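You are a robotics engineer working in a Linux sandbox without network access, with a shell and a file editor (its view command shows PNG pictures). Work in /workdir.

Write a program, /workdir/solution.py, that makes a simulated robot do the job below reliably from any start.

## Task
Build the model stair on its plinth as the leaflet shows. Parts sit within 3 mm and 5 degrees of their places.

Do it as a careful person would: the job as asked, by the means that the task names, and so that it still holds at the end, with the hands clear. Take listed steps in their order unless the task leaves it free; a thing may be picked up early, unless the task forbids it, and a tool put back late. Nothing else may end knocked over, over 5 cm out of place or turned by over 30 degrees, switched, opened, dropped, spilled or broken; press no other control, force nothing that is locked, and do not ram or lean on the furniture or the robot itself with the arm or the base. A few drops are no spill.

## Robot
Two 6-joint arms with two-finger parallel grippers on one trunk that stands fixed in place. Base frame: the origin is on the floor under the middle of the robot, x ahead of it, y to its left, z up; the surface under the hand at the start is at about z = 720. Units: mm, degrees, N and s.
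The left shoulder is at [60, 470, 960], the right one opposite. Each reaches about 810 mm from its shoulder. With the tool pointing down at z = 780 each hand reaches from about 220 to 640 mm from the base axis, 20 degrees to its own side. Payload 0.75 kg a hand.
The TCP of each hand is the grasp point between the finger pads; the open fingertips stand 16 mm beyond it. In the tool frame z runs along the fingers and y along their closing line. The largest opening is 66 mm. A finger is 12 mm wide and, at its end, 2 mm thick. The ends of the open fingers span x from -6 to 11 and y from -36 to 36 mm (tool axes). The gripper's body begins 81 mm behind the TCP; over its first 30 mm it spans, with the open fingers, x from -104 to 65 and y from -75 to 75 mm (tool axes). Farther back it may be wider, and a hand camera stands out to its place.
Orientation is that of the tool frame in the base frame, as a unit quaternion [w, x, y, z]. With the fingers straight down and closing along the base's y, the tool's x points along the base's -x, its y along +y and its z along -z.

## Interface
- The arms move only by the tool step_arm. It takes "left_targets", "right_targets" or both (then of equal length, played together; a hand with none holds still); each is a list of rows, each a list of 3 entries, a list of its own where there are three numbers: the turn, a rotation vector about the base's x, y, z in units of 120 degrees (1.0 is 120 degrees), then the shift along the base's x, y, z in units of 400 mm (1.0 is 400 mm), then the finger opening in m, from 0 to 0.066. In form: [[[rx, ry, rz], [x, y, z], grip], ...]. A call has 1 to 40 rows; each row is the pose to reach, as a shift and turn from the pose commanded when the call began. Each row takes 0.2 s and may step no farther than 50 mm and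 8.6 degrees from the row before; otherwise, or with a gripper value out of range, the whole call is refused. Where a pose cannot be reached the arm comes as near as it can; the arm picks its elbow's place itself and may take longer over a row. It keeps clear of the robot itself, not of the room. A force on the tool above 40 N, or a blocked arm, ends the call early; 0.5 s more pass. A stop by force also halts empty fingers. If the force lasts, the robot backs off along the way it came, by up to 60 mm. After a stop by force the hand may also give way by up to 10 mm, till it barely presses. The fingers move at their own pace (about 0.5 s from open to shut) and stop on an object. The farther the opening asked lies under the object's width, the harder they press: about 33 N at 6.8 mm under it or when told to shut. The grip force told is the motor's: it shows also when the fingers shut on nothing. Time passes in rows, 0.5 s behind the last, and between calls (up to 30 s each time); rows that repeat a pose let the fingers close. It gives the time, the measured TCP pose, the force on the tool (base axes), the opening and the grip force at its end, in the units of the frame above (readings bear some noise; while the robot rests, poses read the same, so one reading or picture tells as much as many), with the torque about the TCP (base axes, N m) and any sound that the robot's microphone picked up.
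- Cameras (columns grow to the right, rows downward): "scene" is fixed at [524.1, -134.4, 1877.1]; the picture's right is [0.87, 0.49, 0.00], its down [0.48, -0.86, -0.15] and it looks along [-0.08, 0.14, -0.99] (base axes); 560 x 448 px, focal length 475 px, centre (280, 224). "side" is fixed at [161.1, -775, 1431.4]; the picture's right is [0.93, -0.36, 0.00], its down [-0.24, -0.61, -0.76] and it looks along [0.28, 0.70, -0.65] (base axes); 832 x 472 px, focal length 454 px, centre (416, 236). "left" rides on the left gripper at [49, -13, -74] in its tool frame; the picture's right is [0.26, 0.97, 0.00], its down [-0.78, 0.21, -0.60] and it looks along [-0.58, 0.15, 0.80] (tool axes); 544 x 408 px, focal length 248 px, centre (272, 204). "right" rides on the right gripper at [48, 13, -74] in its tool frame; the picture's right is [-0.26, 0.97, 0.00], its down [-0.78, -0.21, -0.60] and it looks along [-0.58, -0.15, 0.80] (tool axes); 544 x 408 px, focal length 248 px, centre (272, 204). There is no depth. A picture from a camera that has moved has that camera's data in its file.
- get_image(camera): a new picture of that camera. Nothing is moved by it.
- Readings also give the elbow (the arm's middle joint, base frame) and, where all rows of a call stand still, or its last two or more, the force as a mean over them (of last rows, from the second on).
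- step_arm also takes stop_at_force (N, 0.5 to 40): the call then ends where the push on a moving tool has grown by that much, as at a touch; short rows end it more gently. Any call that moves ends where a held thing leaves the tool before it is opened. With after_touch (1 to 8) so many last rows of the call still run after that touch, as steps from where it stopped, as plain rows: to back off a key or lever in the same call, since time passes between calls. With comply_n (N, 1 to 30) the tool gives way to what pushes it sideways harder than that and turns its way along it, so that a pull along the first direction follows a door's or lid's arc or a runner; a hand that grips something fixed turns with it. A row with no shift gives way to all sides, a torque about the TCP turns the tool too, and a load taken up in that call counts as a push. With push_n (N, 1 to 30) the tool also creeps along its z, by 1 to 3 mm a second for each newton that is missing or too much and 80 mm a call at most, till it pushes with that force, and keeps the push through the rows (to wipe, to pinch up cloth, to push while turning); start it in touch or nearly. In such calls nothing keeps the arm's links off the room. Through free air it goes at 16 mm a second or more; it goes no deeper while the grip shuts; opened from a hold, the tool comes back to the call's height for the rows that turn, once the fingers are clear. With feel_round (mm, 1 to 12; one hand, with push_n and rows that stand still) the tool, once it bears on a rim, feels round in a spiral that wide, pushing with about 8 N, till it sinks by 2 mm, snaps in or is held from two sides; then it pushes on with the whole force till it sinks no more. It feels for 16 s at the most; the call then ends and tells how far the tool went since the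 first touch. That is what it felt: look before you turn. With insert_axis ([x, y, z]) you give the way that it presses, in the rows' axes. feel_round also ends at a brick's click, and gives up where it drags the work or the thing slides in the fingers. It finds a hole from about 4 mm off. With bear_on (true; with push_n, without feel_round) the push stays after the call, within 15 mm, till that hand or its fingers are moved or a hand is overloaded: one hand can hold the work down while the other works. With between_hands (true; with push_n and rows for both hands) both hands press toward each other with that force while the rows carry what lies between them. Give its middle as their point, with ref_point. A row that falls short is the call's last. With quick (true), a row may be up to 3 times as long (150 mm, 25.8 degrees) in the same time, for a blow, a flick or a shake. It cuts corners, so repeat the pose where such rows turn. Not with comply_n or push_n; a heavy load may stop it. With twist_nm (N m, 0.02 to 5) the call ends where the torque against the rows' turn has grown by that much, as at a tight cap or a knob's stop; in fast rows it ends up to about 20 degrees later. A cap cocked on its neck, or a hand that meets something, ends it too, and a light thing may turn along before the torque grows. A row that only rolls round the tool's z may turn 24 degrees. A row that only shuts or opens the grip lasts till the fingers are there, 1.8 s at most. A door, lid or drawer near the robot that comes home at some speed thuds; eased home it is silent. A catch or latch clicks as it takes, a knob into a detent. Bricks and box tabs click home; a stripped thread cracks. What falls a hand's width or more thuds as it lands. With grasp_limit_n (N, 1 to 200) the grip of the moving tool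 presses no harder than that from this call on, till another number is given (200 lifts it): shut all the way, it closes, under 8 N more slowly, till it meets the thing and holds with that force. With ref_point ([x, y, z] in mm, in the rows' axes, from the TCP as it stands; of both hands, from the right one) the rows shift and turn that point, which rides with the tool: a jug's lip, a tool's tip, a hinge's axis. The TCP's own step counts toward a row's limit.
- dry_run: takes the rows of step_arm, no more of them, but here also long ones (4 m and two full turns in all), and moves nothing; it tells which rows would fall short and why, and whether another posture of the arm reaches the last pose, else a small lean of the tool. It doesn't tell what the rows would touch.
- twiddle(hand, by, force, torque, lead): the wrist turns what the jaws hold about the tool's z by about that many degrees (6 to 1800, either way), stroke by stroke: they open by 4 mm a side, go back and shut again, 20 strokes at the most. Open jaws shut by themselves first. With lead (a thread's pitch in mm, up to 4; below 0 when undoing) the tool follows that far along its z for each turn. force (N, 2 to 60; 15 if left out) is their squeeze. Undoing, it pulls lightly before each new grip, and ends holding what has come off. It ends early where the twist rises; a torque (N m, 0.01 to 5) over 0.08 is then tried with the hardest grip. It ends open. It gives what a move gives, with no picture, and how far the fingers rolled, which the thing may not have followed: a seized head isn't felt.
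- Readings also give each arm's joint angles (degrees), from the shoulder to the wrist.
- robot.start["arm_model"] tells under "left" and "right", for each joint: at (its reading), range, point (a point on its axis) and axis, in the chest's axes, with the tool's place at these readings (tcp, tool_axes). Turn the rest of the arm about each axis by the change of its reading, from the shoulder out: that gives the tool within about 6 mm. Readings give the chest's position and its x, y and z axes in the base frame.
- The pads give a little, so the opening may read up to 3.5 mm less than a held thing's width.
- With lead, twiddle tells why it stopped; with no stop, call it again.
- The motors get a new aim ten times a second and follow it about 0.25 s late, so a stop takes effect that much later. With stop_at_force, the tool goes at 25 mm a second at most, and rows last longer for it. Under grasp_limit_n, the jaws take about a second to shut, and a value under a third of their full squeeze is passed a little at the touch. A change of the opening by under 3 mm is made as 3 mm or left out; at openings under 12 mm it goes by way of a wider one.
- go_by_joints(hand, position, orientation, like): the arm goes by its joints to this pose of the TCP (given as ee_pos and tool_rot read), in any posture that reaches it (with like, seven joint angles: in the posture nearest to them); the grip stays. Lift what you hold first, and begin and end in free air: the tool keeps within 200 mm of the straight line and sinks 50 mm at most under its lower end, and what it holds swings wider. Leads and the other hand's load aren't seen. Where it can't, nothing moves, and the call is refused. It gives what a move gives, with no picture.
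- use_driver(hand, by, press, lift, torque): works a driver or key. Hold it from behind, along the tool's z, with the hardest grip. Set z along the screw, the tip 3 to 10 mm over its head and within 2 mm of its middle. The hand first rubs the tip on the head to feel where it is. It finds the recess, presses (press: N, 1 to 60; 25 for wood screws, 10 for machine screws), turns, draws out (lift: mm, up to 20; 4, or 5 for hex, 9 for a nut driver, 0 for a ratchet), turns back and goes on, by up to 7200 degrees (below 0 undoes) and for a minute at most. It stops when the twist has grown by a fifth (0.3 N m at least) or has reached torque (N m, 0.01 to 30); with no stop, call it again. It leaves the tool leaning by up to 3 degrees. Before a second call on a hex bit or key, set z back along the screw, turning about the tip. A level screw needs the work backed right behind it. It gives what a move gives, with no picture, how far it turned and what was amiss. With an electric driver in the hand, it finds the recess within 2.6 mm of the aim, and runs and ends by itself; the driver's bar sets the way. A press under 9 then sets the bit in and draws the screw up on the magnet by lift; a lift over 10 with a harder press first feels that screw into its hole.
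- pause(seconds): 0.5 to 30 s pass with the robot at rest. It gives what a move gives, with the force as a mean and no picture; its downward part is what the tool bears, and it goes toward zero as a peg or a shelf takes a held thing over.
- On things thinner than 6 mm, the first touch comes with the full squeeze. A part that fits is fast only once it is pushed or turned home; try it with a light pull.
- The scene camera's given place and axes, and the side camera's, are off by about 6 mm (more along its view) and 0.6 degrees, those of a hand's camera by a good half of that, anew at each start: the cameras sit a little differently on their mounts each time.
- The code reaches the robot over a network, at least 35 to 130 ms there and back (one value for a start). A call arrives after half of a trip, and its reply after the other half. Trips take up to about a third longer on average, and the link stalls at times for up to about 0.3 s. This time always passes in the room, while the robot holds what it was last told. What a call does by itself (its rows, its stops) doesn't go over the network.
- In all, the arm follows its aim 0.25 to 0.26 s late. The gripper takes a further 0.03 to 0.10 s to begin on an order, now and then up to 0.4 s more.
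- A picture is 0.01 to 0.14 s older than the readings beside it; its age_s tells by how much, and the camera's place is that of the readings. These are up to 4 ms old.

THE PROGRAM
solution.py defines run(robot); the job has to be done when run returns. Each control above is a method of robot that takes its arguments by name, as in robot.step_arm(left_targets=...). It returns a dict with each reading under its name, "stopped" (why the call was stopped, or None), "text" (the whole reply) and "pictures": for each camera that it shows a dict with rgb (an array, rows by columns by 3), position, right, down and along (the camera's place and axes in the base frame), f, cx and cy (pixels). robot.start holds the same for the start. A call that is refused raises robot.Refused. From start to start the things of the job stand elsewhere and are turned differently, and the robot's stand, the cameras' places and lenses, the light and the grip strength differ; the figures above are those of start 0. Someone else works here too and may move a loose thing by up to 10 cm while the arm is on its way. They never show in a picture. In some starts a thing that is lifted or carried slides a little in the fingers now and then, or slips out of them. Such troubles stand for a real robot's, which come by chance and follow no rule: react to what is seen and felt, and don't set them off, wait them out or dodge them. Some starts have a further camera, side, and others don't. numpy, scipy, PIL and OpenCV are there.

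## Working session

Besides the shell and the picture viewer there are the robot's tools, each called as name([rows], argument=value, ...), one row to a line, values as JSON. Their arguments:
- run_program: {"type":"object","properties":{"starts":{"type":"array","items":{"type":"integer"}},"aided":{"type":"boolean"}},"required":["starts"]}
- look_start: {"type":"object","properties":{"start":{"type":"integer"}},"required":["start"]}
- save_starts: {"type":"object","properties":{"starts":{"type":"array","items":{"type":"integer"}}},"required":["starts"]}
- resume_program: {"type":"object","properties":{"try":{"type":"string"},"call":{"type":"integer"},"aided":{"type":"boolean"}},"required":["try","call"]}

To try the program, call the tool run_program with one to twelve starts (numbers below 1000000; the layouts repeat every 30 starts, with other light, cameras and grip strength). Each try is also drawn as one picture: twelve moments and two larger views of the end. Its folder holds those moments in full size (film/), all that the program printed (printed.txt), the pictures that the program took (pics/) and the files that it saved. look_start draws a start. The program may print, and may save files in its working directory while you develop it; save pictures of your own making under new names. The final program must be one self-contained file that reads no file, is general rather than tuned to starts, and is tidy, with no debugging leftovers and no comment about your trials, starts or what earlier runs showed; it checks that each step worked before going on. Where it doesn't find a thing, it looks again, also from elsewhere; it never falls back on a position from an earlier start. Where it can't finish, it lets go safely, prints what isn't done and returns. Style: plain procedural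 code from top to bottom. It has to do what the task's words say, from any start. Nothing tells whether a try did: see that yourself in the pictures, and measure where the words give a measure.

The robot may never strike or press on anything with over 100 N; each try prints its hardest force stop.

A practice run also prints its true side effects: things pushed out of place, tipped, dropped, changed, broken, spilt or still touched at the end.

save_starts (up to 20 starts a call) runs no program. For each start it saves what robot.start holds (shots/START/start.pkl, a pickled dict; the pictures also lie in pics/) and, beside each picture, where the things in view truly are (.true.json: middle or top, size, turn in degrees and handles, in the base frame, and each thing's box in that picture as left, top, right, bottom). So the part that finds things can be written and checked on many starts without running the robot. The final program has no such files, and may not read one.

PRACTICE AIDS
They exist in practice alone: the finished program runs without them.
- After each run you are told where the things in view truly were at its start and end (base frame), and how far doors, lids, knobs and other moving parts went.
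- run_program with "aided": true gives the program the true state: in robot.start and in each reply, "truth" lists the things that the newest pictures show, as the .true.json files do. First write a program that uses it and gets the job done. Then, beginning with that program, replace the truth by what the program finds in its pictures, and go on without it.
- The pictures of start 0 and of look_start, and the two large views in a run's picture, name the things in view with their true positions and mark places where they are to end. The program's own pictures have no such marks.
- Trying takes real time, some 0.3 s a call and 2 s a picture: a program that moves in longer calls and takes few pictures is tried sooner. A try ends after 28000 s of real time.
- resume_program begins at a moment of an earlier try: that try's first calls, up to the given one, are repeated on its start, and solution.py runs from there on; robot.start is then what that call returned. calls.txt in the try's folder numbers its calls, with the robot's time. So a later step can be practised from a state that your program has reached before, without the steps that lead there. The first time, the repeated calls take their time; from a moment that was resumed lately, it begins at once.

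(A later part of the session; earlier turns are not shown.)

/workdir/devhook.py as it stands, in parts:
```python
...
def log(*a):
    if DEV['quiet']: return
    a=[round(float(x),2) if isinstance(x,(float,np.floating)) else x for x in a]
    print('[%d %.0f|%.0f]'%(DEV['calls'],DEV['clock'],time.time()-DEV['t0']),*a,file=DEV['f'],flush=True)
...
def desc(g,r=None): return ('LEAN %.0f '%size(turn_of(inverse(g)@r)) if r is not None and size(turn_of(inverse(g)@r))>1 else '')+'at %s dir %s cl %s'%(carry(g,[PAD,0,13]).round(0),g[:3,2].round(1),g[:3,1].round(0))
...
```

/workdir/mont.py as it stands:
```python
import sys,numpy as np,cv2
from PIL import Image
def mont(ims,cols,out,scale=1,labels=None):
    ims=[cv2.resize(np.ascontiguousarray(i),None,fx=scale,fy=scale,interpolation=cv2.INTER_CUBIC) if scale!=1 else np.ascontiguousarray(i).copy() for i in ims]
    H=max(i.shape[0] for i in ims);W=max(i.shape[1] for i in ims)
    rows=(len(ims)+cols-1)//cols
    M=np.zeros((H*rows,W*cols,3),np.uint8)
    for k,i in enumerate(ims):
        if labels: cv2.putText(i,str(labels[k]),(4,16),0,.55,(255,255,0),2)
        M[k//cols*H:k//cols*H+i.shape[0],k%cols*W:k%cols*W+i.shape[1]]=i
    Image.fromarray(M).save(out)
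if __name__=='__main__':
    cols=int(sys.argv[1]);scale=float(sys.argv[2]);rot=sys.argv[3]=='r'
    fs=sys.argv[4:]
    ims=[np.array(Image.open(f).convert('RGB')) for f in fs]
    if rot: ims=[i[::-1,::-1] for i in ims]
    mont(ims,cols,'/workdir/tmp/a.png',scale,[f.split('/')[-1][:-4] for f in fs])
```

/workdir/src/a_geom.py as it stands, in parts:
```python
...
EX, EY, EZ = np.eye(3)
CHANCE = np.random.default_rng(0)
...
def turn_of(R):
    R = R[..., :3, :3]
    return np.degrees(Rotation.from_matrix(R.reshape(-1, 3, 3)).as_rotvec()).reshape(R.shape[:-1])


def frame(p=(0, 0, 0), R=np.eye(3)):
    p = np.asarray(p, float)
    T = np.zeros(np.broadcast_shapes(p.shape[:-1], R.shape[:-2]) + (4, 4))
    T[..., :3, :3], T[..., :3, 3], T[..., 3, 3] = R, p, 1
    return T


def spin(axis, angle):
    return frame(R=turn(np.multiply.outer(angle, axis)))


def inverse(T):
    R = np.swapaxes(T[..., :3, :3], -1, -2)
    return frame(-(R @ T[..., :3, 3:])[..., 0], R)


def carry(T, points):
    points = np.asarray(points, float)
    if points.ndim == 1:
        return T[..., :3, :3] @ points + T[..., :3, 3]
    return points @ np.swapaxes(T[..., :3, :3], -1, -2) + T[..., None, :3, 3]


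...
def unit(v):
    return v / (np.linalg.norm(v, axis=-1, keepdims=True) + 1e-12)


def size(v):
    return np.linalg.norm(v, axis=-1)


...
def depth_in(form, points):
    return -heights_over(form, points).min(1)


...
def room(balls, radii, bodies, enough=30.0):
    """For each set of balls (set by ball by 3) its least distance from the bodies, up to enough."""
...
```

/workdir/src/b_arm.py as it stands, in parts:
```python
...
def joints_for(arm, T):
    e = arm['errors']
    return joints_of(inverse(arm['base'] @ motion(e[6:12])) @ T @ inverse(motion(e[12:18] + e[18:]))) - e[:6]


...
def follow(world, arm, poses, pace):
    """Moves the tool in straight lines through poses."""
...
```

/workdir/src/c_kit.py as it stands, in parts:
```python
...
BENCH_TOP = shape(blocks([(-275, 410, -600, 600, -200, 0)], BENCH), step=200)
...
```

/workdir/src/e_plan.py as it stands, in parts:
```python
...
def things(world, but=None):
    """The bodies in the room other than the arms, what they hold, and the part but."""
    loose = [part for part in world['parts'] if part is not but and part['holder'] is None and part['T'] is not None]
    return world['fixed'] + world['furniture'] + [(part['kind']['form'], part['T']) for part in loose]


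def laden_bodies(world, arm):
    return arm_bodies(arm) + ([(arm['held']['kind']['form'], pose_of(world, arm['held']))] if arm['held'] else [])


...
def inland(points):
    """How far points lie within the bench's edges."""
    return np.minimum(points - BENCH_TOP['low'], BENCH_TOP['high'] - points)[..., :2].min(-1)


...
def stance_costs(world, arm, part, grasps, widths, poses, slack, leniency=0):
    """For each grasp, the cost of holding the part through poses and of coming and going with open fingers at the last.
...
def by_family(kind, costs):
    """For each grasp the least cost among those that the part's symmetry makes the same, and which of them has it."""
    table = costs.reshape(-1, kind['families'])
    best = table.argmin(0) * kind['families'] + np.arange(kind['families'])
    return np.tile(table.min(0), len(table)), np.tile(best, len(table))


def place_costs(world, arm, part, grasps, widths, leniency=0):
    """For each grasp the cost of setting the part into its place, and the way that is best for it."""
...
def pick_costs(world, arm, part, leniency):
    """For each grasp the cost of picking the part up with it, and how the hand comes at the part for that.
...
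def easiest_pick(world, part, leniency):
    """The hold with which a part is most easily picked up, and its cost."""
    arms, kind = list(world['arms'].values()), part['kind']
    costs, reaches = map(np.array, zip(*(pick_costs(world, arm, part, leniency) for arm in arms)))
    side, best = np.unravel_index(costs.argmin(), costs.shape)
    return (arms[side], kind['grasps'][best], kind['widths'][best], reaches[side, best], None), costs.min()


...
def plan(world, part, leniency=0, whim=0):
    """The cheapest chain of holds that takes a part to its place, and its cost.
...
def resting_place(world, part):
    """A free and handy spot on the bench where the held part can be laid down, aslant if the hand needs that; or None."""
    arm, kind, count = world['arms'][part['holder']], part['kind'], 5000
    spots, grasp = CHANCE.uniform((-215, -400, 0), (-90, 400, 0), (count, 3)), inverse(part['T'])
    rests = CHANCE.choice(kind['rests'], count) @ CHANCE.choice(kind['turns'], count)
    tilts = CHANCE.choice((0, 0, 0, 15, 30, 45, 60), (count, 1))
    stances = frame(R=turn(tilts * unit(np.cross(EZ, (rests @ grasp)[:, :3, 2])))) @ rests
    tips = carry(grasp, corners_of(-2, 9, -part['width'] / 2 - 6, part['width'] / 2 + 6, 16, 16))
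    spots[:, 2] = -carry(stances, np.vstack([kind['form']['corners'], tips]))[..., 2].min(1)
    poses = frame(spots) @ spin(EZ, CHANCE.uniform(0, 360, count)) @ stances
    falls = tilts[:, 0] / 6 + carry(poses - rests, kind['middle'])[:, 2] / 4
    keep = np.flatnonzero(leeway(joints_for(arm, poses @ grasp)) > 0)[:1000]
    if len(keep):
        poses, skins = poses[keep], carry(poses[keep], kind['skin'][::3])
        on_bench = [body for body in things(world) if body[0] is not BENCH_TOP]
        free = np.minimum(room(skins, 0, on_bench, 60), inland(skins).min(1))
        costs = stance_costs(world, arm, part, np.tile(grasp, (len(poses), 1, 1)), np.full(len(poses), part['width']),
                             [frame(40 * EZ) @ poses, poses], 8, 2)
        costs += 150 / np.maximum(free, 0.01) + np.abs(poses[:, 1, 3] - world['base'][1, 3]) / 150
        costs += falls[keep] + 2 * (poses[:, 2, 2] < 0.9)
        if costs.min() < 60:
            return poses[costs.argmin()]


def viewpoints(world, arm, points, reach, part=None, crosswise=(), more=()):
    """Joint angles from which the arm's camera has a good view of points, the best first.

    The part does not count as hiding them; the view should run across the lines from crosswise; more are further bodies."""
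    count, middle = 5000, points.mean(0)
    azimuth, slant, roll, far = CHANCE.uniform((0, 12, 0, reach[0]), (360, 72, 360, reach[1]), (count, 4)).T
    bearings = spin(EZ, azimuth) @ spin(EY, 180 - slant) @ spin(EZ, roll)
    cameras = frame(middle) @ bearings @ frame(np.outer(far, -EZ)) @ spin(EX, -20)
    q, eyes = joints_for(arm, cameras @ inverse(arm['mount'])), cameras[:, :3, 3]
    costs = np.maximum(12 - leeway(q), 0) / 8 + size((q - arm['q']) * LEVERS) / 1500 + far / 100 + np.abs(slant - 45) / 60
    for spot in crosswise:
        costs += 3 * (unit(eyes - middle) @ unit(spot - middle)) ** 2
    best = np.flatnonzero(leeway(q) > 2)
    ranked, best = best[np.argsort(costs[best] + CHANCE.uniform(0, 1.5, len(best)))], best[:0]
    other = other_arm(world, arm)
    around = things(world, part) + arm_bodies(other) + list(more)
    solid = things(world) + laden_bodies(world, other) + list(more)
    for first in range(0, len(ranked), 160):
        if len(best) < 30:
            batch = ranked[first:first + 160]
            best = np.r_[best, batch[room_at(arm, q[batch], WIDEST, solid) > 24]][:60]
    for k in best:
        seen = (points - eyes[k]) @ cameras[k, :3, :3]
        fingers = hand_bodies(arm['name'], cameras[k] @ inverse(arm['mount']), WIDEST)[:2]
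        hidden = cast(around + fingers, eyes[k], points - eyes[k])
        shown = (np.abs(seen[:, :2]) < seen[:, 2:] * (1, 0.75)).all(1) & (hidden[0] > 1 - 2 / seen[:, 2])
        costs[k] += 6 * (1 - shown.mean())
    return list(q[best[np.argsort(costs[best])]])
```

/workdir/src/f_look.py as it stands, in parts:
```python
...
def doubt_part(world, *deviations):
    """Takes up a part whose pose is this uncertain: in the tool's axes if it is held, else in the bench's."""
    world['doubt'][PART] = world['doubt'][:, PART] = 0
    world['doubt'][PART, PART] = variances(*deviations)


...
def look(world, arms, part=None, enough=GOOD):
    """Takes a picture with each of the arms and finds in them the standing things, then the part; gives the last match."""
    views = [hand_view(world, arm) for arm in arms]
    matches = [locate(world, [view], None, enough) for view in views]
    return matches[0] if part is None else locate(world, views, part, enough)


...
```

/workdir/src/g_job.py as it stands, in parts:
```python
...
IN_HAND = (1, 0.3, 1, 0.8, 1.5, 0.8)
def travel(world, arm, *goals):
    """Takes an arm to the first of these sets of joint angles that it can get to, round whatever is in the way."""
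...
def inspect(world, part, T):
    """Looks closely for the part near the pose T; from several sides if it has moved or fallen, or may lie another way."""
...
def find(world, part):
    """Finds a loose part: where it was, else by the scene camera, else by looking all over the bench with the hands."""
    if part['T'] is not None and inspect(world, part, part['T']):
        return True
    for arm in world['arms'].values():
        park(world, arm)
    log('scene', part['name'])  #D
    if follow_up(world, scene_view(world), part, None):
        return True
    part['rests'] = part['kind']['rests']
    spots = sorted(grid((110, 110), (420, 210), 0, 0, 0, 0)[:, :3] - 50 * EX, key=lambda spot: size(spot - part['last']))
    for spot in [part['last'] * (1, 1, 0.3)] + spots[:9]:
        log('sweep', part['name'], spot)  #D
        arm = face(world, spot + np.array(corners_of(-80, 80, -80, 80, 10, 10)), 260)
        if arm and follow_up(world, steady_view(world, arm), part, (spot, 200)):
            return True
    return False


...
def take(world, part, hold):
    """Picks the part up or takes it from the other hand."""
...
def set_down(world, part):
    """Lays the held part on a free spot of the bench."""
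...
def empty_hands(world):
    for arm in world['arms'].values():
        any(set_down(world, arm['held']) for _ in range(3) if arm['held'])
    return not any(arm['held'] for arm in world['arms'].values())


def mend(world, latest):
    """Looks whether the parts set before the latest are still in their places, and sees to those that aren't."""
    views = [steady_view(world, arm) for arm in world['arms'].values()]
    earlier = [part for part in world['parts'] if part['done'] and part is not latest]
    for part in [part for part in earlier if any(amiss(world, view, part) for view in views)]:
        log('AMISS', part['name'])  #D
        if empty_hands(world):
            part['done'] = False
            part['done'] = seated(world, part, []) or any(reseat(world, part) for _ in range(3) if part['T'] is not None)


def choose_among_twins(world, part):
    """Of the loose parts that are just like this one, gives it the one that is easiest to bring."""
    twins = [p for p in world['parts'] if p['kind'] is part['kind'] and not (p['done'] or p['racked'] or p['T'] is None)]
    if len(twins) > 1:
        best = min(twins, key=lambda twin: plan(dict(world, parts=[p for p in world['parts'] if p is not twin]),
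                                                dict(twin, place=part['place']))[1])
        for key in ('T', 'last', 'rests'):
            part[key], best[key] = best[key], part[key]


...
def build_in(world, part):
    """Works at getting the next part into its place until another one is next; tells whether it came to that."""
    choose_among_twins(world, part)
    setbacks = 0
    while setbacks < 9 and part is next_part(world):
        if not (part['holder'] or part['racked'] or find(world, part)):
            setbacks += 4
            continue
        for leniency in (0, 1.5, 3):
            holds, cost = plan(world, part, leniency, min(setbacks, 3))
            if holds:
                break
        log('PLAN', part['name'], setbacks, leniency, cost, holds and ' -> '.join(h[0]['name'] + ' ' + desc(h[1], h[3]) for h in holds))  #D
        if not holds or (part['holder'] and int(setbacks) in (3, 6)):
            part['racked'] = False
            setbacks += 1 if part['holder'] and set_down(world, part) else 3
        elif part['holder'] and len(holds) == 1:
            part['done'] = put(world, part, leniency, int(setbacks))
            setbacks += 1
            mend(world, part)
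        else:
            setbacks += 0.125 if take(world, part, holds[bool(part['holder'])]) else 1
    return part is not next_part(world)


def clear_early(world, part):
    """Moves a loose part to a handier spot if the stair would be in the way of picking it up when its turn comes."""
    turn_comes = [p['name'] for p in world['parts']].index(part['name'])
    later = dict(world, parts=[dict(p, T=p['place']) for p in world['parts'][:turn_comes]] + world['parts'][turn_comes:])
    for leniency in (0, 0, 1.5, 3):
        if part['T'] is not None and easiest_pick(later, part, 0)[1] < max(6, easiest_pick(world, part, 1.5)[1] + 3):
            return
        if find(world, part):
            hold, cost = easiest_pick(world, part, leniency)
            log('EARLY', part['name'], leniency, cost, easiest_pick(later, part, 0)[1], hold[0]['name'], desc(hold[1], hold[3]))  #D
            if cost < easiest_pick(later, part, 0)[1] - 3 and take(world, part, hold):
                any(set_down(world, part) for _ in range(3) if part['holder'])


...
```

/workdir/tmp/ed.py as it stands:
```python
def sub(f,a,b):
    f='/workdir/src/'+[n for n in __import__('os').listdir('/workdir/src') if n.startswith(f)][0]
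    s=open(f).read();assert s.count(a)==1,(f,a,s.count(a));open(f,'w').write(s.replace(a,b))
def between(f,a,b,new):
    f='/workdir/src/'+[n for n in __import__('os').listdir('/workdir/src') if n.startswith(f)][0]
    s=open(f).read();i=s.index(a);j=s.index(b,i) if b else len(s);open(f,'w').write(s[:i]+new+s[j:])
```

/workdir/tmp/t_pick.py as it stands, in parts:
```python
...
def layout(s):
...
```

```bash
cd /workdir && python3 - <<'E'
import glob,re,collections
d=collections.defaultdict(set)
for f in glob.glob('runs/*/log.txt'):
    s=int(f.split('start')[1].split('/')[0])%30
    for l in open(f):
        m=re.search(r'survey (?:lower|upper) cap \[ ?(0\.\d+).*?\(array\(\[ *([-\d.]+) *, *([-\d.]+)',l)
        if m and float(m[1])>0.22: d[s].add((round(float(m[2])/10)*10,round(float(m[3])/10)*10))
for s in range(30): print(s,sorted(d[s]))
E
cat src/a_geom.py | sed -n 1,226p
```

```text
0 [(-240, -480), (-210, -250)]
1 [(-190, -210), (50, 170)]
2 []
3 [(-210, -290), (-170, -130), (-160, -130)]
4 [(-250, 160), (-230, -320)]
5 [(-220, -280), (-50, -250)]
6 [(-210, -70), (-200, -70), (-200, 40)]
7 [(-200, -300), (-50, -240)]
8 [(-200, -150), (-150, 10)]
9 []
10 [(-160, -260), (-160, -250), (120, -60)]
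11 [(-170, -140), (-150, 50)]
12 [(-60, -200), (90, 170)]
13 [(-210, -60), (-130, -140)]
14 [(-220, -260), (-50, -220)]
15 [(-230, -50), (-200, -260)]
16 [(-210, -270), (-210, -260), (-170, -120)]
17 [(-50, -200), (140, -160)]
18 [(-230, -160), (-130, -140)]
19 [(-190, -280), (-190, -170)]
20 [(-230, -260), (-160, -160)]
21 [(-180, -200), (-170, -130)]
22 [(-210, -360), (-200, -360), (-180, -250)]
23 [(-180, -330), (-40, -280)]
24 [(-180, -110), (-140, 30)]
25 [(-190, 10), (-180, -250), (-180, -240)]
26 [(-190, -120), (90, -160)]
27 [(-220, -360), (100, -10)]
28 [(-220, 20), (-170, -40)]
29 []
"""Builds the model stair with two arms, guided by the hand cameras. Lengths are in mm, angles in degrees."""
import os; os.environ["OMP_NUM_THREADS"] = os.environ["OPENBLAS_NUM_THREADS"] = "1"  #D
import cv2
import numpy as np
from scipy.linalg import block_diag
from scipy.sparse.csgraph import dijkstra
from scipy.spatial import ConvexHull
from scipy.spatial.distance import cdist
from scipy.spatial.transform import Rotation

# ---------------------------------------------------------------- rigid frames

EX, EY, EZ = np.eye(3)
CHANCE = np.random.default_rng(0)
CROSS = np.cross(np.eye(3), np.eye(3)[:, None]).reshape(3, 9)


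def turn(vector):
    K = (np.radians(vector) @ CROSS).reshape(np.shape(vector) + (3,))
    angle = np.radians(size(vector))[..., None, None] + 1e-12
    return np.eye(3) + np.sin(angle) / angle * K + 2 * (np.sin(angle / 2) / angle) ** 2 * (K @ K)


def turn_of(R):
    R = R[..., :3, :3]
    return np.degrees(Rotation.from_matrix(R.reshape(-1, 3, 3)).as_rotvec()).reshape(R.shape[:-1])


def frame(p=(0, 0, 0), R=np.eye(3)):
    p = np.asarray(p, float)
    T = np.zeros(np.broadcast_shapes(p.shape[:-1], R.shape[:-2]) + (4, 4))
    T[..., :3, :3], T[..., :3, 3], T[..., 3, 3] = R, p, 1
    return T


def spin(axis, angle):
    return frame(R=turn(np.multiply.outer(angle, axis)))


def inverse(T):
    R = np.swapaxes(T[..., :3, :3], -1, -2)
    return frame(-(R @ T[..., :3, 3:])[..., 0], R)


def carry(T, points):
    points = np.asarray(points, float)
    if points.ndim == 1:
        return T[..., :3, :3] @ points + T[..., :3, 3]
    return points @ np.swapaxes(T[..., :3, :3], -1, -2) + T[..., None, :3, 3]


def motion(x, pivot=np.zeros(3)):
    """The rigid motion that turns by x[3:] about pivot and shifts by x[:3]."""
    R = turn(x[..., 3:])
    return frame(pivot + x[..., :3] - R @ pivot, R)


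def gap(A, B, pivot=None):
    """The shift and turn, about pivot (B's origin if left out), that take frame B to frame A."""
    pivot = B[:3, 3] if pivot is None else pivot
    M = A @ inverse(B)
    return np.concatenate([carry(M, pivot) - pivot, turn_of(M)], -1)


def any_turns(count):
    return Rotation.from_quat(CHANCE.normal(size=(count, 4))).as_matrix()


def unit(v):
    return v / (np.linalg.norm(v, axis=-1, keepdims=True) + 1e-12)


def size(v):
    return np.linalg.norm(v, axis=-1)


def variances(*deviations):
    return np.diag(np.square(np.array(deviations, float)))


# ---------------------------------------------------------------- solid shapes and their edges

BENCH, WHITE, OAK, WALNUT, BOARD, HOLE, BLACK, PAPER = range(8)


def hull(corners, stuff):
    """A convex piece from its corners: its bounding planes and its edges."""
    corners = np.array(corners, float)
    planes = ConvexHull(corners).equations
    planes = planes[np.unique(np.round(planes, 4) + 0.0, axis=0, return_index=True)[1]]
    on = np.abs(corners @ planes[:, :3].T + planes[:, 3]) < 0.02
    edges = [(corners[i], corners[j]) for i in range(len(corners)) for j in range(i) if (on[i] & on[j]).sum() > 1]
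    return dict(planes=planes, edges=edges, stuff=stuff, corners=corners)


def corners_of(x0, x1, y0, y1, z0, z1):
    return [(x, y, z) for x in (x0, x1) for y in (y0, y1) for z in {z0, z1}]


def blocks(boxes, stuff, cuts=()):
    """Convex pieces that fill boxes (x0, x1, y0, y1, z0, z1) less the boxes in cuts."""
    boxes = [np.reshape(b, (3, 2)).astype(float) for b in boxes]
    for cut in cuts:
        cut, kept = np.reshape(cut, (3, 2)), []
        for b in boxes:
            if (np.minimum(b[:, 1], cut[:, 1]) - np.maximum(b[:, 0], cut[:, 0]) < 1e-6).any():
                kept.append(b)
                continue
            for axis in (2, 1, 0):
                for side, sign in ((0, 1), (1, -1)):
                    if sign * (cut[axis, side] - b[axis, side]) > 1e-6:
                        kept.append(b.copy())
                        kept[-1][axis, 1 - side] = b[axis, side] = cut[axis, side]
        boxes = kept
    return [hull(corners_of(*b.ravel()), stuff) for b in boxes]


def thinned(points, spacing):
    """The indices of one point from each occupied cell of a grid."""
    return np.sort(np.unique(np.round(points / spacing + 0.13), axis=0, return_index=True)[1])


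def bore(x, y, z, radius):
    """Points and tangents round the mouth of an upright hole."""
    return [(x + radius * np.cos(a), y + radius * np.sin(a), z, -np.sin(a), np.cos(a), 0) for a in np.arange(12) * np.pi / 6]


def shape(pieces, lathes=(), holes=(), step=2.5):
    """A thing's shape. Lathes are upright: (x, y, [(z, radius), ...], stuff). Holes are given by their level mouths."""
    edges = [edge for piece in pieces for edge in piece['edges']]
    pieces, rounds = list(pieces), []
    ring = [(np.cos(a), np.sin(a)) for a in np.arange(8) * np.pi / 4]
    for x, y, profile, stuff in lathes:
        for (z0, r0), (z1, r1) in zip(profile, profile[1:]):
            if z1 > z0:
                pieces.append(hull([(x + 0.96 * r * c, y + 0.96 * r * s, z) for z, r in ((z0, r0), (z1, r1))
                                    for c, s in ring], stuff))
                n = max(1, round(np.hypot(z1 - z0, r1 - r0) / step))
                rounds += [(x, y, z0 + (z1 - z0) * t, r0 + (r1 - r0) * t, (r1 - r0) / (z1 - z0), stuff)
                           for t in (np.arange(n) + 0.5) / n]
    count = max(len(p['planes']) for p in pieces)
    planes = np.array([np.vstack([p['planes']] + [p['planes'][:1]] * (count - len(p['planes']))) for p in pieces])
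    lows, highs = (np.array([end(p['corners'], 0) for p in pieces]) for end in (np.min, np.max))
    form = dict(planes=planes, stuff=np.array([p['stuff'] for p in pieces]), lows=lows, highs=highs, low=lows.min(0),
                high=highs.max(0), rounds=np.reshape(rounds, (-1, 6)), corners=np.vstack([p['corners'] for p in pieces]),
                step=step)
    points, tangents = [np.zeros((0, 3))], [np.zeros((0, 3))]
    for a, b in edges:
        n = max(1, round(size(b - a) / step))
        points.append(a + np.outer((np.arange(n) + 0.5) / n, b - a))
        tangents.append(np.tile(unit(b - a), (n, 1)))
    points, tangents = np.vstack(points), np.vstack(tangents)
    u = unit(np.cross(tangents, [0.31, 0.57, 0.76]))
    v = np.cross(tangents, u)
    filled = sum((depth_in(form, points + 0.1 * (u * np.cos(a) + v * np.sin(a))) > 0).astype(int)
                 for a in np.arange(16) * np.pi / 8 + 0.1)
    keep = np.flatnonzero((filled > 0) & (filled < 16) & (filled != 8))
    keep = keep[thinned(points[keep], step / 2)]
    rims = np.reshape(holes, (-1, 6))
    form.update(points=np.vstack([points[keep], rims[:, :3]]), tangents=np.vstack([tangents[keep], rims[:, 3:]]),
                rim=np.arange(len(keep) + len(rims)) >= len(keep))
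    return form


def heights_over(form, points):
    """How far each point (in the shape's frame) lies outside the farthest plane of each piece."""
    planes = form['planes']
    return ((points @ planes[..., :3].reshape(-1, 3).T).reshape(len(points), *planes.shape[:2]) + planes[..., 3]).max(2)


def depth_in(form, points):
    return -heights_over(form, points).min(1)


def skin_of(form, spacing):
    """Points that stand for a shape when it is moved among others."""
    axes = [np.linspace(a, b, int((b - a) / (2 * spacing)) + 2) for a, b in zip(form['low'], form['high'])]
    inner = np.stack(np.meshgrid(*axes), -1).reshape(-1, 3)
    points = np.vstack([form['corners'], form['points'], form['rounds'][:, :3], inner[depth_in(form, inner) > -0.1]])
    return points[thinned(points, spacing)]


def room(balls, radii, bodies, enough=30.0):
    """For each set of balls (set by ball by 3) its least distance from the bodies, up to enough."""
    points, radii = balls.reshape(-1, 3), np.broadcast_to(radii, balls.shape[:-1]).ravel()
    least, near_each = np.full(len(points), float(enough)), radii + enough
    low, high = (points - near_each[:, None]).min(0), (points + near_each[:, None]).max(0)
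    for form, T in bodies:
        middle, half = carry(T, (form['low'] + form['high']) / 2), np.abs(T[:3, :3]) @ (form['high'] - form['low']) / 2
        if (middle - half > high).any() or (middle + half < low).any():
            continue
        near = np.flatnonzero(np.abs(points[:, 1] - middle[1]) < half[1] + near_each)
        for axis in (0, 2):
            near = near[np.abs(points[near, axis] - middle[axis]) < half[axis] + near_each[near]]
        local = (points[near] - T[:3, 3]) @ T[:3, :3]
        rough = size(np.maximum(np.maximum(form['low'] - local, local - form['high']), 0)) - radii[near]
        keep = rough < np.maximum(least.reshape(len(balls), -1).min(1)[near // balls.shape[1]], 0)
        near, local = near[keep], local[keep]
        if len(near):
            boxed = size(np.maximum(np.maximum(form['lows'] - local[:, None], local[:, None] - form['highs']), 0))
            apart = np.maximum(heights_over(form, local), np.where(boxed > 0, boxed, -99)).min(1)
            least[near] = np.minimum(least[near], apart - radii[near])
    return least.reshape(len(balls), -1).min(1)


def cast(bodies, origin, rays):
    """Where rays from origin first meet a body: the multiple of each ray, the stuff and the face's normal."""
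    reach, stuff, normal = np.full(len(rays), 1e6), np.full(len(rays), BENCH), np.tile(EZ, (len(rays), 1))
    for form, T in bodies:
        o, d = (origin - T[:3, 3]) @ T[:3, :3], rays @ T[:3, :3] + 1e-9
        a, b = (form['low'] - o) / d, (form['high'] - o) / d
        near = np.flatnonzero(np.maximum(np.minimum(a, b).max(1), 0) < np.minimum(np.maximum(a, b).min(1), reach))
        if not len(near):
            continue
        planes = form['planes']
        slope = (d[near] @ planes[..., :3].reshape(-1, 3).T).reshape(len(near), *planes.shape[:2])
        t = -(planes[..., :3] @ o + planes[..., 3]) / slope
        entries = np.where(slope < 0, t, -1e9)
        enter = entries.max(2)
        enter[(enter > np.where(slope > 0, t, 1e9).min(2)) | (enter < 0)] = 1e7
        piece, rows = enter.argmin(1), np.arange(len(near))
        first = enter[rows, piece] < reach[near]
        rows, piece, near = rows[first], piece[first], near[first]
        reach[near], stuff[near] = enter[rows, piece], form['stuff'][piece]
        normal[near] = planes[piece, entries[rows, piece].argmax(1), :3] @ T[:3, :3].T
    return reach, stuff, normal
```

```bash
cd /workdir && cat > tmp/t_rake.py <<'E'
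import sys;sys.path.insert(0,'/workdir');sys.path.insert(0,'/workdir/tmp')
import t_pick,time
from dev import *

def handy_shifts(world, part):
    shifts = np.vstack([carry(spin(EZ, np.arange(0, 360, 30)), length * EX) for length in (60, 95, 130)])
    bodies = [body for body in things(world, part) if body[0] is not BENCH_TOP]
    rest = dict(world, parts=[p for p in world['parts'] if p is not part])
    for shift in shifts:
        trail = carry(frame(np.linspace(0.2 * shift, 1.2 * shift, 8)) @ part['T'], part['kind']['skin'])
        if room(trail, 0, bodies).min() > 8 and inland(trail).min() > 60:
            c=easiest_pick(rest, dict(part, T=frame(shift) @ part['T']), 0)[1]
            if c < 6: yield shift,c

def stroke(world, part, rake, shift):
    kind, count = rake['kind'], 3000
    across = frame(part['T'][:3, 3] * (1, 1, 0)) @ spin(EZ, np.degrees(np.arctan2(shift[1], shift[0])))
    rear = carry(inverse(across) @ part['T'], part['kind']['skin']).min(0)[0]
    stands = spin(EZ, 90 * CHANCE.integers(4, size=count)) @ CHANCE.choice(kind['rests'], count)
    corners = carry(stands, kind['form']['corners'])
    low, high = corners.min(1), corners.max(1)
    edge = np.c_[high[:, 0], CHANCE.uniform(low[:, 1], high[:, 1]), low[:, 2]]
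    stands = frame(-edge) @ stands
    probes = carry(inverse(stands), [(-1, -18, 2), (-1, 18, 2)])
    stands = stands[(depth_in(kind['form'], probes.reshape(-1, 3)).reshape(-1, 2) > 0).all(1)][:200]
    if not len(stands): return
    begins = across @ frame((rear - 8, 0, 4)) @ stands
    moves = [frame(40 * EZ), frame(), frame(0.55 * shift), frame(shift + 8 * unit(shift)), frame(shift + 40 * EZ)]
    bodies = [body for body in things(world, rake) if body[0] is not BENCH_TOP and body[1] is not part['T']]
    begins = begins[np.min([room(carry(move @ begins, kind['skin']), 0, bodies) for move in moves], 0) > 4]
    if not len(begins): return
    best=[]
    for arm in world['arms'].values():
        costs, reaches = pick_costs(world, arm, rake, 0)
        costs, which = by_family(kind, costs)
        good = np.flatnonzero(costs < 8)
        if not len(good): continue
        k, poses = CHANCE.choice(good, count), CHANCE.choice(begins, count)
        c = costs[k] + stance_costs(world, arm, rake, kind['grasps'][k], kind['widths'][k], [move @ poses for move in moves], 2, 0)
        pc=place_costs(world,arm,rake,kind['grasps'],kind['widths'])[0]
        b=(c+np.minimum(pc[k],8)).argmin()
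        if c[b]<99: best.append((arm['name'],round(c[b],1),(c<99).sum(),'place %.1f'%pc[k[b]],desc(kind['grasps'][k[b]]),poses[b][:3,3].round(),turn_of(poses[b]).round()))
    return best
if __name__=='__main__':
    w=t_pick.layout(int(sys.argv[1]));p=w['parts'][17];k=p['kind']
    for a in w['arms'].values(): a.update(held=None,width=66,opening=66)
    p['T']=frame((float(sys.argv[2]),float(sys.argv[3]),0))@spin(EZ,30)
    t=time.time()
    for shift,c in handy_shifts(w,p):
        print('shift',shift.round(),c,time.time()-t)
        for i in (0,1,2,6,10,11,16):
            print('   ',w['parts'][i]['name'],stroke(w,p,w['parts'][i],shift))
E
OMP_NUM_THREADS=1 python3 tmp/t_rake.py 10 120 -64
```

```text
shift [   0. -130.    0.] 3.3421147830007167 1.1974515914916992
    plain string []
    bored string []
    riser 1 []
    tread 1 []
    short post []
    tall post []
    handrail []
```

```bash
cd /workdir && cat > tmp/t_c6.py <<'E'
import sys;sys.path.insert(0,'/workdir');sys.path.insert(0,'/workdir/tmp')
import t_pick,time
from dev import *
s=int(sys.argv[1]);w=t_pick.layout(s);p=w['parts'][17];rng=np.random.default_rng(0)
for a in w['arms'].values(): a.update(held=None,width=66,opening=66)
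ys=range(-220,161,20)
print('    ',' '.join('%4d'%y for y in ys))
for x in (180,160,140,120,105,90):
    row=[]
    for y in ys:
        p['T']=frame((x,y,0))@spin(EZ,rng.uniform(0,90))
        c=easiest_pick(w,p,0)[1];row.append('%4.0f'%c if c<99 else '%3.0f*'%easiest_pick(w,p,3)[1])
    print('%4d'%x,' '.join(row),flush=True)
E
OMP_NUM_THREADS=1 python3 tmp/t_c6.py 10 | sed 's/inf\*/   -/g'
```

```text
     -220 -200 -180 -160 -140 -120 -100  -80  -60  -40  -20    0   20   40   60   80  100  120  140  160
 180   5*  13*  12*    -    -    -    -    -    -    -    -    -    -    -    -    -    -    -    -    -
 160    4    5   7*    -    -    -    -    -    -    -    -    -    -    -    -    -    -    -    -    -
 140    4    4    5  15*    -    -    -    -    -    -    -    -    -    -    -    -    -    -    -    -
 120    3    4    5   6*    -    -    -    -    -    -    -    -    -    -    -    -    -    -   8*   5*
 105    3    3    4    5  18*    -    -    -    -    -    -    -    -    -    -    -    -   6*   5*    4
  90    3    3    4    5  11*    -    -    -    -    -    -    -    -    -    -    -   6*    6    5    4
```

```bash
cd /workdir && cat > tmp/t_rake.py <<'E'
import sys;sys.path.insert(0,'/workdir');sys.path.insert(0,'/workdir/tmp')
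import t_pick,time
from dev import *

def on_bench(world, but=None):
    return [body for body in things(world, but) if body[0] is not BENCH_TOP]

def handy_shift(world, part):
    rest = dict(world, parts=[p for p in world['parts'] if p is not part])
    for shift in np.vstack([carry(spin(EZ, np.arange(0, 360, 15)), length * EX) for length in (60, 100, 140, 180)]):
        trail = carry(frame(np.linspace(0.2 * shift, shift, 9)) @ part['T'], part['kind']['skin'])
        if room(trail, 0, on_bench(rest)).min() > 5 and inland(trail).min() > 60:
            if easiest_pick(rest, dict(part, T=frame(shift) @ part['T']), 0)[1] < 5:
                return shift

def raking(world, part, stick, shift):
    kind, count, along = stick['kind'], 4000, unit(shift)
    middle, across = carry(part['T'], part['kind']['middle']) * (1, 1, 0), np.cross(EZ, along)
    rear, wide = np.abs((carry(part['T'], part['kind']['skin']) - middle) @ np.c_[along, across]).max(0)
    lanes = np.array([[middle + 7 * EZ + (ahead + abs(side) / 3 - rear - back) * along + side * across for back in (30, 4, 30)]
                      for ahead in np.arange(5, size(shift) + 5, 12) for side in np.linspace(-1, 1, 4) * (wide + 6)])
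    rest = dict(world, parts=[p for p in world['parts'] if p is not part])
    tips = lanes[room(lanes + 7 * EZ, 12, on_bench(rest)) > 0].reshape(-1, 3)
    print('lanes',len(lanes),len(tips)//3)
    leans = CHANCE.uniform(0, 30, count)
    stands = spin(EZ, CHANCE.uniform(0, 360, count)) @ spin(EX, leans) @ spin(EZ, CHANCE.uniform(0, 360, count)) @ spin(EX, CHANCE.choice((90, -90), count))
    corners = carry(stands, kind['form']['corners'])
    stands = frame(-corners[np.arange(count), corners[..., 2].argmin(1)]) @ stands
    moves = [frame(tip) for tip in (*tips[:12:3], *tips[-11::3], tips[0] + 40 * EZ, tips[-1] + 40 * EZ)]
    for arm in world['arms'].values():
        costs, reaches = pick_costs(world, arm, stick, 0)
        if costs.min()==np.inf: continue
        k = CHANCE.choice(np.flatnonzero(costs < np.inf), count)
        c = costs[k] + leans / 10 + stance_costs(world, arm, stick, kind['grasps'][k], kind['widths'][k], [move @ stands for move in moves], 2, 0)
        print(arm['name'],(costs<99).sum(),(c<99).sum())
        for b in np.argsort(c)[:5]:
            print('  %.1f pick %.1f lean %.0f'%(c[b],costs[k[b]],leans[b]),desc(kind['grasps'][k[b]]),(stands[b]@kind['grasps'][k[b]])[:3,2:].T.round(2),room(carry(frame(tips)@stands[b],kind['skin']),0,on_bench(rest,stick)).min().round(1))
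if __name__=='__main__':
    w=t_pick.layout(int(sys.argv[1]));p=w['parts'][17];k=p['kind']
    for a in w['arms'].values(): a.update(held=None,width=66,opening=66)
    p['T']=frame((float(sys.argv[2]),float(sys.argv[3]),0))@spin(EZ,30)
    t=time.time()
    shift=handy_shift(w,p);print(shift,time.time()-t)
    raking(w,p,w['parts'][16],shift);print(time.time()-t)
E
OMP_NUM_THREADS=1 python3 tmp/t_rake.py 10 120 -64; OMP_NUM_THREADS=1 python3 tmp/t_rake.py 3 120 -64;  OMP_NUM_THREADS=1 python3 tmp/t_rake.py 8 100 0
```

```text
[   0. -140.    0.] 2.1601710319519043
lanes 48 48
right 1 12
  4.5 pick 3.4 lean 1 at [  0. -69.   6.] dir [ 0.   0.2 -1. ] cl [-1.  0.  0.] [[  0.97   0.18  -0.18]
 [-11.17   1.17 191.26]] 11.3
  4.6 pick 3.4 lean 4 at [  0. -69.   6.] dir [ 0.   0.2 -1. ] cl [-1.  0.  0.] [[  0.98   0.15  -0.13]
 [-20.31 -10.89 190.2 ]] 10.6
  4.7 pick 3.4 lean 2 at [  0. -69.   6.] dir [ 0.   0.2 -1. ] cl [-1.  0.  0.] [[  0.97   0.18  -0.18]
 [-12.16   0.69 191.21]] 12.4
  4.9 pick 3.4 lean 8 at [  0. -69.   6.] dir [ 0.   0.2 -1. ] cl [-1.  0.  0.] [[  0.97   0.09  -0.22]
 [ -2.02 -20.99 190.43]] 12.7
  5.4 pick 3.4 lean 3 at [  0. -69.   6.] dir [ 0.   0.2 -1. ] cl [-1.  0.  0.] [[  0.98   0.17  -0.12]
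 [-22.52  -7.85 190.1 ]] 11.3
2.5250558853149414
None 2.57843017578125
[  0. 100.   0.] 0.9714362621307373
lanes 36 27
left 51 27
  5.5 pick 3.8 lean 18 at [ 0. 78.  6.] dir [ 0.  -0.3 -0.9] cl [1. 0. 0.] [[  0.58  -0.81  -0.08]
 [-59.16  37.9  202.46]] 10.7
  5.8 pick 3.8 lean 13 at [ 0. 65.  6.] dir [ 0.  -0.3 -0.9] cl [1. 0. 0.] [[  0.91  -0.4   -0.13]
 [-46.62  23.82 193.98]] 8.0
  6.2 pick 4.3 lean 18 at [  0. 105.   6.] dir [ 0.  -0.3 -0.9] cl [1. 0. 0.] [[  0.68  -0.73  -0.11]
 [-15.48  75.53 228.42]] 9.3
  6.7 pick 3.5 lean 25 at [ 0. 92.  6.] dir [ 0.  -0.2 -1. ] cl [1. 0. 0.] [[  0.99  -0.16   0.02]
 [-38.7   87.77 204.1 ]] 10.7
  6.8 pick 3.9 lean 15 at [  0. 105.   6.] dir [ 0.  0. -1.] cl [1. 0. 0.] [[  0.63  -0.77   0.06]
 [-57.94 -19.57 228.72]] 11.5
right 8 0
  inf pick 3.2 lean 19 at [ 0. 25.  6.] dir [ 0.   0.2 -1. ] cl [1. 0. 0.] [[ -1.    -0.05  -0.01]
 [-23.44  37.03 148.03]] 4.6
  inf pick 3.4 lean 8 at [ 0. 25.  6.] dir [ 0.   0.2 -1. ] cl [-1.  0.  0.] [[ -0.98   0.16   0.14]
 [  5.84  17.5  160.06]] 7.7
  inf pick 5.4 lean 1 at [ 0. 12.  6.] dir [ 0.   0.2 -1. ] cl [-1.  0.  0.] [[  0.85  -0.49  -0.17]
 [-12.61   5.25 110.7 ]] 7.3
  inf pick 5.4 lean 0 at [ 0. 12.  6.] dir [ 0.   0.2 -1. ] cl [-1.  0.  0.] [[  0.79  -0.58  -0.17]
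 [ -8.75  10.23 110.72]] 11.3
  inf pick 3.4 lean 24 at [ 0. 25.  6.] dir [ 0.   0.2 -1. ] cl [-1.  0.  0.] [[  0.84  -0.05   0.54]
 [-70.57 -17.33 143.8 ]] 6.5
1.6680293083190918AttributeError: 'NoneType' object has no attribute 'conjugate'

The above exception was the direct cause of the following exception:

Traceback (most recent call last):
  File "/workdir/tmp/t_rake.py", line 44, in <module>
    raking(w,p,w['parts'][16],shift);print(time.time()-t)
    ~~~~~~^^^^^^^^^^^^^^^^^^^^^^^^^^
  File "/workdir/tmp/t_rake.py", line 17, in raking
    kind, count, along = stick['kind'], 4000, unit(shift)
                                              ~~~~^^^^^^^
  File "/workdir/src/a_geom.py", line 70, in unit
    return v / (np.linalg.norm(v, axis=-1, keepdims=True) + 1e-12)
                ~~~~~~~~~~~~~~^^^^^^^^^^^^^^^^^^^^^^^^^^^
TypeError: loop of ufunc does not support argument 0 of type NoneType which has no callable conjugate method
```

```bash
cd /workdir && cp -r src old/v9 && python3 - <<'E'
import sys; sys.path.insert(0,'/workdir/tmp')
from ed import *
sub('e','''def laden_bodies(world, arm):''','''def on_bench(world):
    return [body for body in things(world) if body[0] is not BENCH_TOP]


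def without(world, part):
    return dict(world, parts=[other for other in world['parts'] if other is not part])


def laden_bodies(world, arm):''')
sub('e','''        on_bench = [body for body in things(world) if body[0] is not BENCH_TOP]
        free = np.minimum(room(skins, 0, on_bench, 60), inland(skins).min(1))''','''        free = np.minimum(room(skins, 0, on_bench(world), 60), inland(skins).min(1))''')
sub('e','''def viewpoints(''','''def handy_shift(world, part):
    """The shortest free slide that brings a part to where it is easily picked up, or None."""
    rest = without(world, part)
    for shift in np.vstack([carry(spin(EZ, np.arange(0, 360, 15)), length * EX) for length in (60, 100, 140, 180)]):
        trail = carry(frame(np.linspace(0.2 * shift, shift, 9)) @ part['T'], part['kind']['skin'])
        if room(trail, 0, on_bench(rest)).min() > 5 and inland(trail).min() > 60:
            if easiest_pick(rest, dict(part, T=frame(shift) @ part['T']), 0)[1] < 5:
                return shift


def raking(world, part, stick, shift):
    """A hold on the stick and the poses in which its tip, in short strokes side by side, herds the part along shift.

    The poses are None if the stick, lying as it does, can't be taken in a way that serves."""
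    kind, count, along = stick['kind'], 8000, unit(shift)
    middle, across = carry(part['T'], part['kind']['middle']) * (1, 1, 0), np.cross(EZ, along)
    rear, wide = np.abs((carry(part['T'], part['kind']['skin']) - middle) @ np.c_[along, across]).max(0)
    strokes = np.array([[middle + 7 * EZ + (ahead + abs(side) / 3 - rear - back) * along + side * across for back in (28, 4, 28)]
                        for ahead in np.arange(0, size(shift) + 5, 12) for side in np.linspace(-1, 1, 4) * (wide + 6)])
    tips = strokes[room(strokes + 7 * EZ, 12, on_bench(without(world, part))) > 0].reshape(-1, 3)
    tips = np.vstack([tips[:1] + 40 * EZ, tips, tips[-1:] + 40 * EZ])
    leans, turns = CHANCE.uniform(0, 30, count), spin(EZ, CHANCE.uniform(0, 360, (2, count)))
    stands = turns[0] @ spin(EX, leans) @ turns[1] @ spin(EX, CHANCE.choice((90, -90), count))
    corners = carry(stands, kind['form']['corners'])
    stands = frame(-corners[np.arange(count), corners[..., 2].argmin(1)]) @ stands
    for arm in world['arms'].values() if len(tips) else ():
        costs, reaches = pick_costs(world, arm, stick, 1)
        if costs.min() < np.inf:
            picks = CHANCE.choice(np.flatnonzero(costs < np.inf), count)
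            poses = [frame(tip) @ stands for tip in (*tips[:13:3], *tips[-13::3])]
            costs = costs[picks] + stance_costs(world, arm, stick, kind['grasps'][picks], kind['widths'][picks], poses, 2)
            best = np.argmin(costs + leans / 10)
            if costs[best] < np.inf:
                k = picks[best]
                return (arm, kind['grasps'][k], kind['widths'][k], reaches[k], None), frame(tips) @ stands[best]
    return easiest_pick(world, stick, 0)[0], None


def viewpoints(''')
sub('g','''        best = min(twins, key=lambda twin: plan(dict(world, parts=[p for p in world['parts'] if p is not twin]),
                                                dict(twin, place=part['place']))[1])''','''        best = min(twins, key=lambda twin: plan(without(world, twin), dict(twin, place=part['place']))[1])''')
sub('g','''def mend(world, latest):''','''def rake(world, part):
    """Herds a part that no hand can get at to a handier spot with the tip of the handrail, and lays that down again."""
    stick = next(other for other in world['parts'] if other['name'] == 'handrail')
    shift = None if stick is part or stick['done'] else handy_shift(world, part)
    if shift is None or not find(world, stick) or easiest_pick(world, stick, 0)[1] == np.inf:
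        return
    hold, poses = raking(world, part, stick, shift)
    arm = hold[0]
    log('RAKE', part['name'], shift, arm['name'], desc(hold[1], hold[3]), None if poses is None else len(poses))  #D
    if take(world, stick, hold) and poses is not None and travel(world, arm, joints_for(arm, poses[0] @ inverse(stick['T']))):
        doubt_part(world, *IN_HAND)
        look(world, [arm], stick)
        if stick['holder'] and follow(world, arm, poses @ inverse(stick['T']), 0.3):
            part.update(T=frame(shift) @ part['T'], last=part['T'][:3, 3] + shift, rests=part['kind']['rests'])
    empty_hands(world)


def mend(world, latest):''')
sub('g','''        if not holds or (part['holder'] and int(setbacks) in (3, 6)):
            part['racked'] = False
            setbacks += 1 if part['holder'] and set_down(world, part) else 3
''','''        if not (holds or part['holder']):
            part['racked'] = False
            setbacks += 3
            rake(world, part)
        elif not holds or (part['holder'] and int(setbacks) in (3, 6)):
            setbacks += 1 if set_down(world, part) else 3
''')
sub('g','''    for leniency in (0, 0, 1.5, 3):
''','''    for leniency in (0, 0, 1.5, 1.5, 3, 3):
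''')
sub('g','''            if cost < easiest_pick(later, part, 0)[1] - 3 and take(world, part, hold):
                any(set_down(world, part) for _ in range(3) if part['holder'])
''','''            if cost < easiest_pick(later, part, 0)[1] - 3:
                take(world, part, hold)
                empty_hands(world)
            elif easiest_pick(world, part, 3)[1] == np.inf:
                rake(world, part)
''')
E
cat build.py; grep -n "def face" -A8 src/g_job.py; awk 'length>128' src/*.py | grep -v '#D'
```

```text
# usage: build.py final | build.py [last_part_index] [state file]
import sys,glob
text='\n\n'.join(open(f).read() for f in sorted(glob.glob('/workdir/src/*.py')))
if sys.argv[1:2]==['final']:
    text=''.join(l for l in text.splitlines(True) if not l.rstrip().endswith('#D'))
else:
    text+='\n\n'+open('/workdir/devhook.py').read()+'\nDROP=%r'%[d for d in __import__('os').environ.get('DROP','').split(',') if d]+'\nLAST=%s\nRESUME=%r\n'%(sys.argv[1] if sys.argv[1:] else 99,glob.glob('/workdir/runs/%s*/st/%s.pkl'%tuple(sys.argv[2:4]))[0] if sys.argv[2:] else None)
    if sys.argv[2:]:
        import pickle;print('resume at call',pickle.load(open(glob.glob('/workdir/runs/%s*/st/%s.pkl'%tuple(sys.argv[2:4]))[0],'rb'))['calls'])
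open('/workdir/solution.py','w').write(text);compile(text,'solution.py','exec');print(text.count('\n'),'lines')
59:def face(world, points, far, part=None, crosswise=()):
60-    """Brings an empty hand's camera to where it sees points well from about that far; gives the arm, or None."""
61-    for arm in sorted(world['arms'].values(), key=lambda arm: size(arm['base'][:3, 3] - points.mean(0))):
62-        park(world, other_arm(world, arm))
63-        if travel(world, arm, *viewpoints(world, arm, points, (far, far + 90), part, crosswise)):
64-            set_fingers(world, arm, WIDEST)
65-            return arm
66-
67-
    strokes = np.array([[middle + 7 * EZ + (ahead + abs(side) / 3 - rear - back) * along + side * across for back in (28, 4, 28)]
```

```bash
cd /workdir && python3 - <<'E'
import sys; sys.path.insert(0,'/workdir/tmp')
from ed import *
sub('e','''    strokes = np.array([[middle + 7 * EZ + (ahead + abs(side) / 3 - rear - back) * along + side * across for back in (28, 4, 28)]
                        for ahead in np.arange(0, size(shift) + 5, 12) for side in np.linspace(-1, 1, 4) * (wide + 6)])
''','''    strokes = np.array([middle + 7 * EZ + side * across + np.outer(ahead + abs(side) / 3 - rear - np.array([28, 4, 28]), along)
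                        for ahead in np.arange(0, size(shift) + 5, 12) for side in np.linspace(-1, 1, 4) * (wide + 6)])
''')
sub('g','''    if part['T'] is not None and inspect(world, part, part['T']):
        return True
''','''    if not empty_hands(world):
        return False
    if part['T'] is not None and inspect(world, part, part['T']):
        return True
''')
E
python3 build.py 0; cat devhook.py | head -80
```

```text
2173 lines
# development helpers (not part of the final program)
import pickle,time,os
from PIL import Image
np.set_printoptions(precision=2,suppress=True,linewidth=200)
DEV=dict(f=None,calls=0,clock=0,shots=0,trace=[],t0=time.time(),save=True,quiet=False)
def log(*a):
    if DEV['quiet']: return
    a=[round(float(x),2) if isinstance(x,(float,np.floating)) else x for x in a]
    print('[%d %.0f|%.0f]'%(DEV['calls'],DEV['clock'],time.time()-DEV['t0']),*a,file=DEV['f'],flush=True)
def trace(*a): DEV['trace'].append((DEV['calls'],)+a)
def overlay(view,sets,scale=2,crop=None,M=None):
    im=cv2.resize(np.ascontiguousarray(view['rgb']),None,fx=scale,fy=scale,interpolation=cv2.INTER_CUBIC)
    for e in sets:
        if not len(e['points']): continue
        e=dict(e,view=view)
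        px,across,off,match,con=cross_sections(e,np.eye(4) if M is None else M,3)
        pl,m=peaks_of(off,match,con); g=(m*np.exp(-.5*(pl/.8)**2)).max(1)
        for p,gg,su in zip(px,g,e['sure']):
            q=(p+.5)*scale-.5
            if np.abs(q).max()<5000: cv2.circle(im,(int(q[0]*16),int(q[1]*16)),14 if su else 9,((0,255,0) if su else (0,200,255)) if gg>.3 else (255,0,255) if su else (255,150,0),-1,cv2.LINE_AA,4)
    if crop: im=im[int(crop[1]*scale):int(crop[3]*scale),int(crop[0]*scale):int(crop[2]*scale)]
    return im
def shot(view,edges,M,name,quality,x,left,spread):
    if DEV['quiet']: return
    DEV['shots']+=1;n=DEV['shots'];who=view['arm']['name'] if 'arm' in view else 'scene'
    log('   #%d'%n,who,name,'n',len(edges['points']),'q',quality,'x',x,'sd',np.sqrt(np.diag(left)).round(2))
    if DEV['save']:
        os.makedirs('dbg',exist_ok=True)
        pickle.dump(dict(png=cv2.imencode('.jpg',view['rgb'],[cv2.IMWRITE_JPEG_QUALITY,96,cv2.IMWRITE_JPEG_SAMPLING_FACTOR,cv2.IMWRITE_JPEG_SAMPLING_FACTOR_444])[1],f=view['f'],centre=view['centre'],T=view['T'],M=M,name=name,who=who,q=quality,
            poses=DEV['poses']() if 'poses' in DEV else None,
            edges={k:(v.astype(np.float32) if v.dtype==float else v) for k,v in edges.items() if k!='view'}),open('dbg/%d.pkl'%n,'wb'))
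class Proxy:
    def __init__(s,r): s.r=r;s.start=r.start;s.Refused=r.Refused
    def __getattr__(s,n):
        def f(**k):
            DEV['calls']+=1;o=getattr(s.r,n)(**k);DEV['clock']=o.get('clock',DEV['clock'])
            if n=='get_image': DEV['truth']=o.get('truth')
            r={a:b for a,b in o.items() if a not in('pictures','text') and not a.startswith('chest')}
            r['cams']={c:{a:b for a,b in p.items() if a!='rgb'} for c,p in (o.get('pictures') or {}).items()} if n=='get_image' else None
            w=DEV.get('world');trace(n,k if n!='step_arm' else {a:len(b) if isinstance(b,list) else b for a,b in k.items()},r,DEV.pop('batch',None),w and {a['name']:(a['held'] and a['held']['name']) for a in w['arms'].values()})
            return o
        return f
def keep_state(world,tag):
    w={k:v for k,v in world.items() if k not in('robot','fixed','furniture','parts','arms')}
    w['parts']=[{k:v for k,v in p.items() if k not in('kind','place')} for p in world['parts']]
    w['arms']={n:dict(a,held=a['held'] and a['held']['name']) for n,a in world['arms'].items()}
    w['leaflet']=world['furniture'][2][1];w['calls']=DEV['calls']
    os.makedirs('st',exist_ok=True);pickle.dump(w,open('st/%s.pkl'%tag.replace(' ','_'),'wb'));pickle.dump(DEV['trace'],open('trace.pkl','wb'))
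    log('STATE',tag,'call',DEV['calls'])
def load_state(world,path):
    w=pickle.load(open(path,'rb'))
    for p,s in zip(world['parts'],w.pop('parts')): p.update(s)
    arms=w.pop('arms');leaf=w.pop('leaflet');DEV['calls']=w.pop('calls');world.update(w)
    for n,a in arms.items():
        a.setdefault('skew',np.zeros(6));a.setdefault('read',links_of(a['q'])[2]);a['errors']=world['errors'][a['span']];a['held']=next((p for p in world['parts'] if p['name']==a['held']),None)
    world['arms']=arms;world['furniture']=[(BENCH_TOP,np.eye(4)),(STAND,world['base']),(LEAFLET,leaf)]
_new_world,_survey,_build_in,_run=new_world,survey,build_in,run
NAMES=['plain string','bored string']+['%s %d'%(n,k) for n in('riser','tread') for k in(1,2,3,4)]+['short post','tall post']+['spindle %d'%k for k in(1,2,3,4)]+['handrail','lower cap','upper cap']
class Enough(Exception): pass
def new_world(robot):
    DEV['f']=open('log.txt','w');DEV['t0']=time.time()
    if RESUME:
        world=dict(parts=parts_list(),fixed=[(f,np.eye(4)) for f in [PLINTH]+RACKS]);load_state(world,RESUME)
    else: world=_new_world(robot)
    world['robot']=Proxy(robot);DEV['world']=world
    DEV['poses']=lambda:{p['name']:(pose_of(world,p),p['done'],p['holder']) for p in world['parts'] if p['T'] is not None}|{n:(tool(a),a['width'],a['q']) for n,a in world['arms'].items()}
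    return world
def survey(world):
    ok=bool(RESUME) or _survey(world)
    for p in world['parts']: p['racked']&='UNRACK' not in DROP
    return ok
def build_in(world,part):
    keep_state(world,part['name'])
    if NAMES.index(part['name'])>LAST: raise Enough
    ok=_build_in(world,part)
    if not ok and DROP and part['name'][-6:]!='string':
        log('GIVEN UP',part['name']);empty_hands(world);world['parts'].remove(part)
        return True
    return ok
def run(robot):
```

```bash
cd /workdir && python3 build.py -1
```

```text
2173 lines
```

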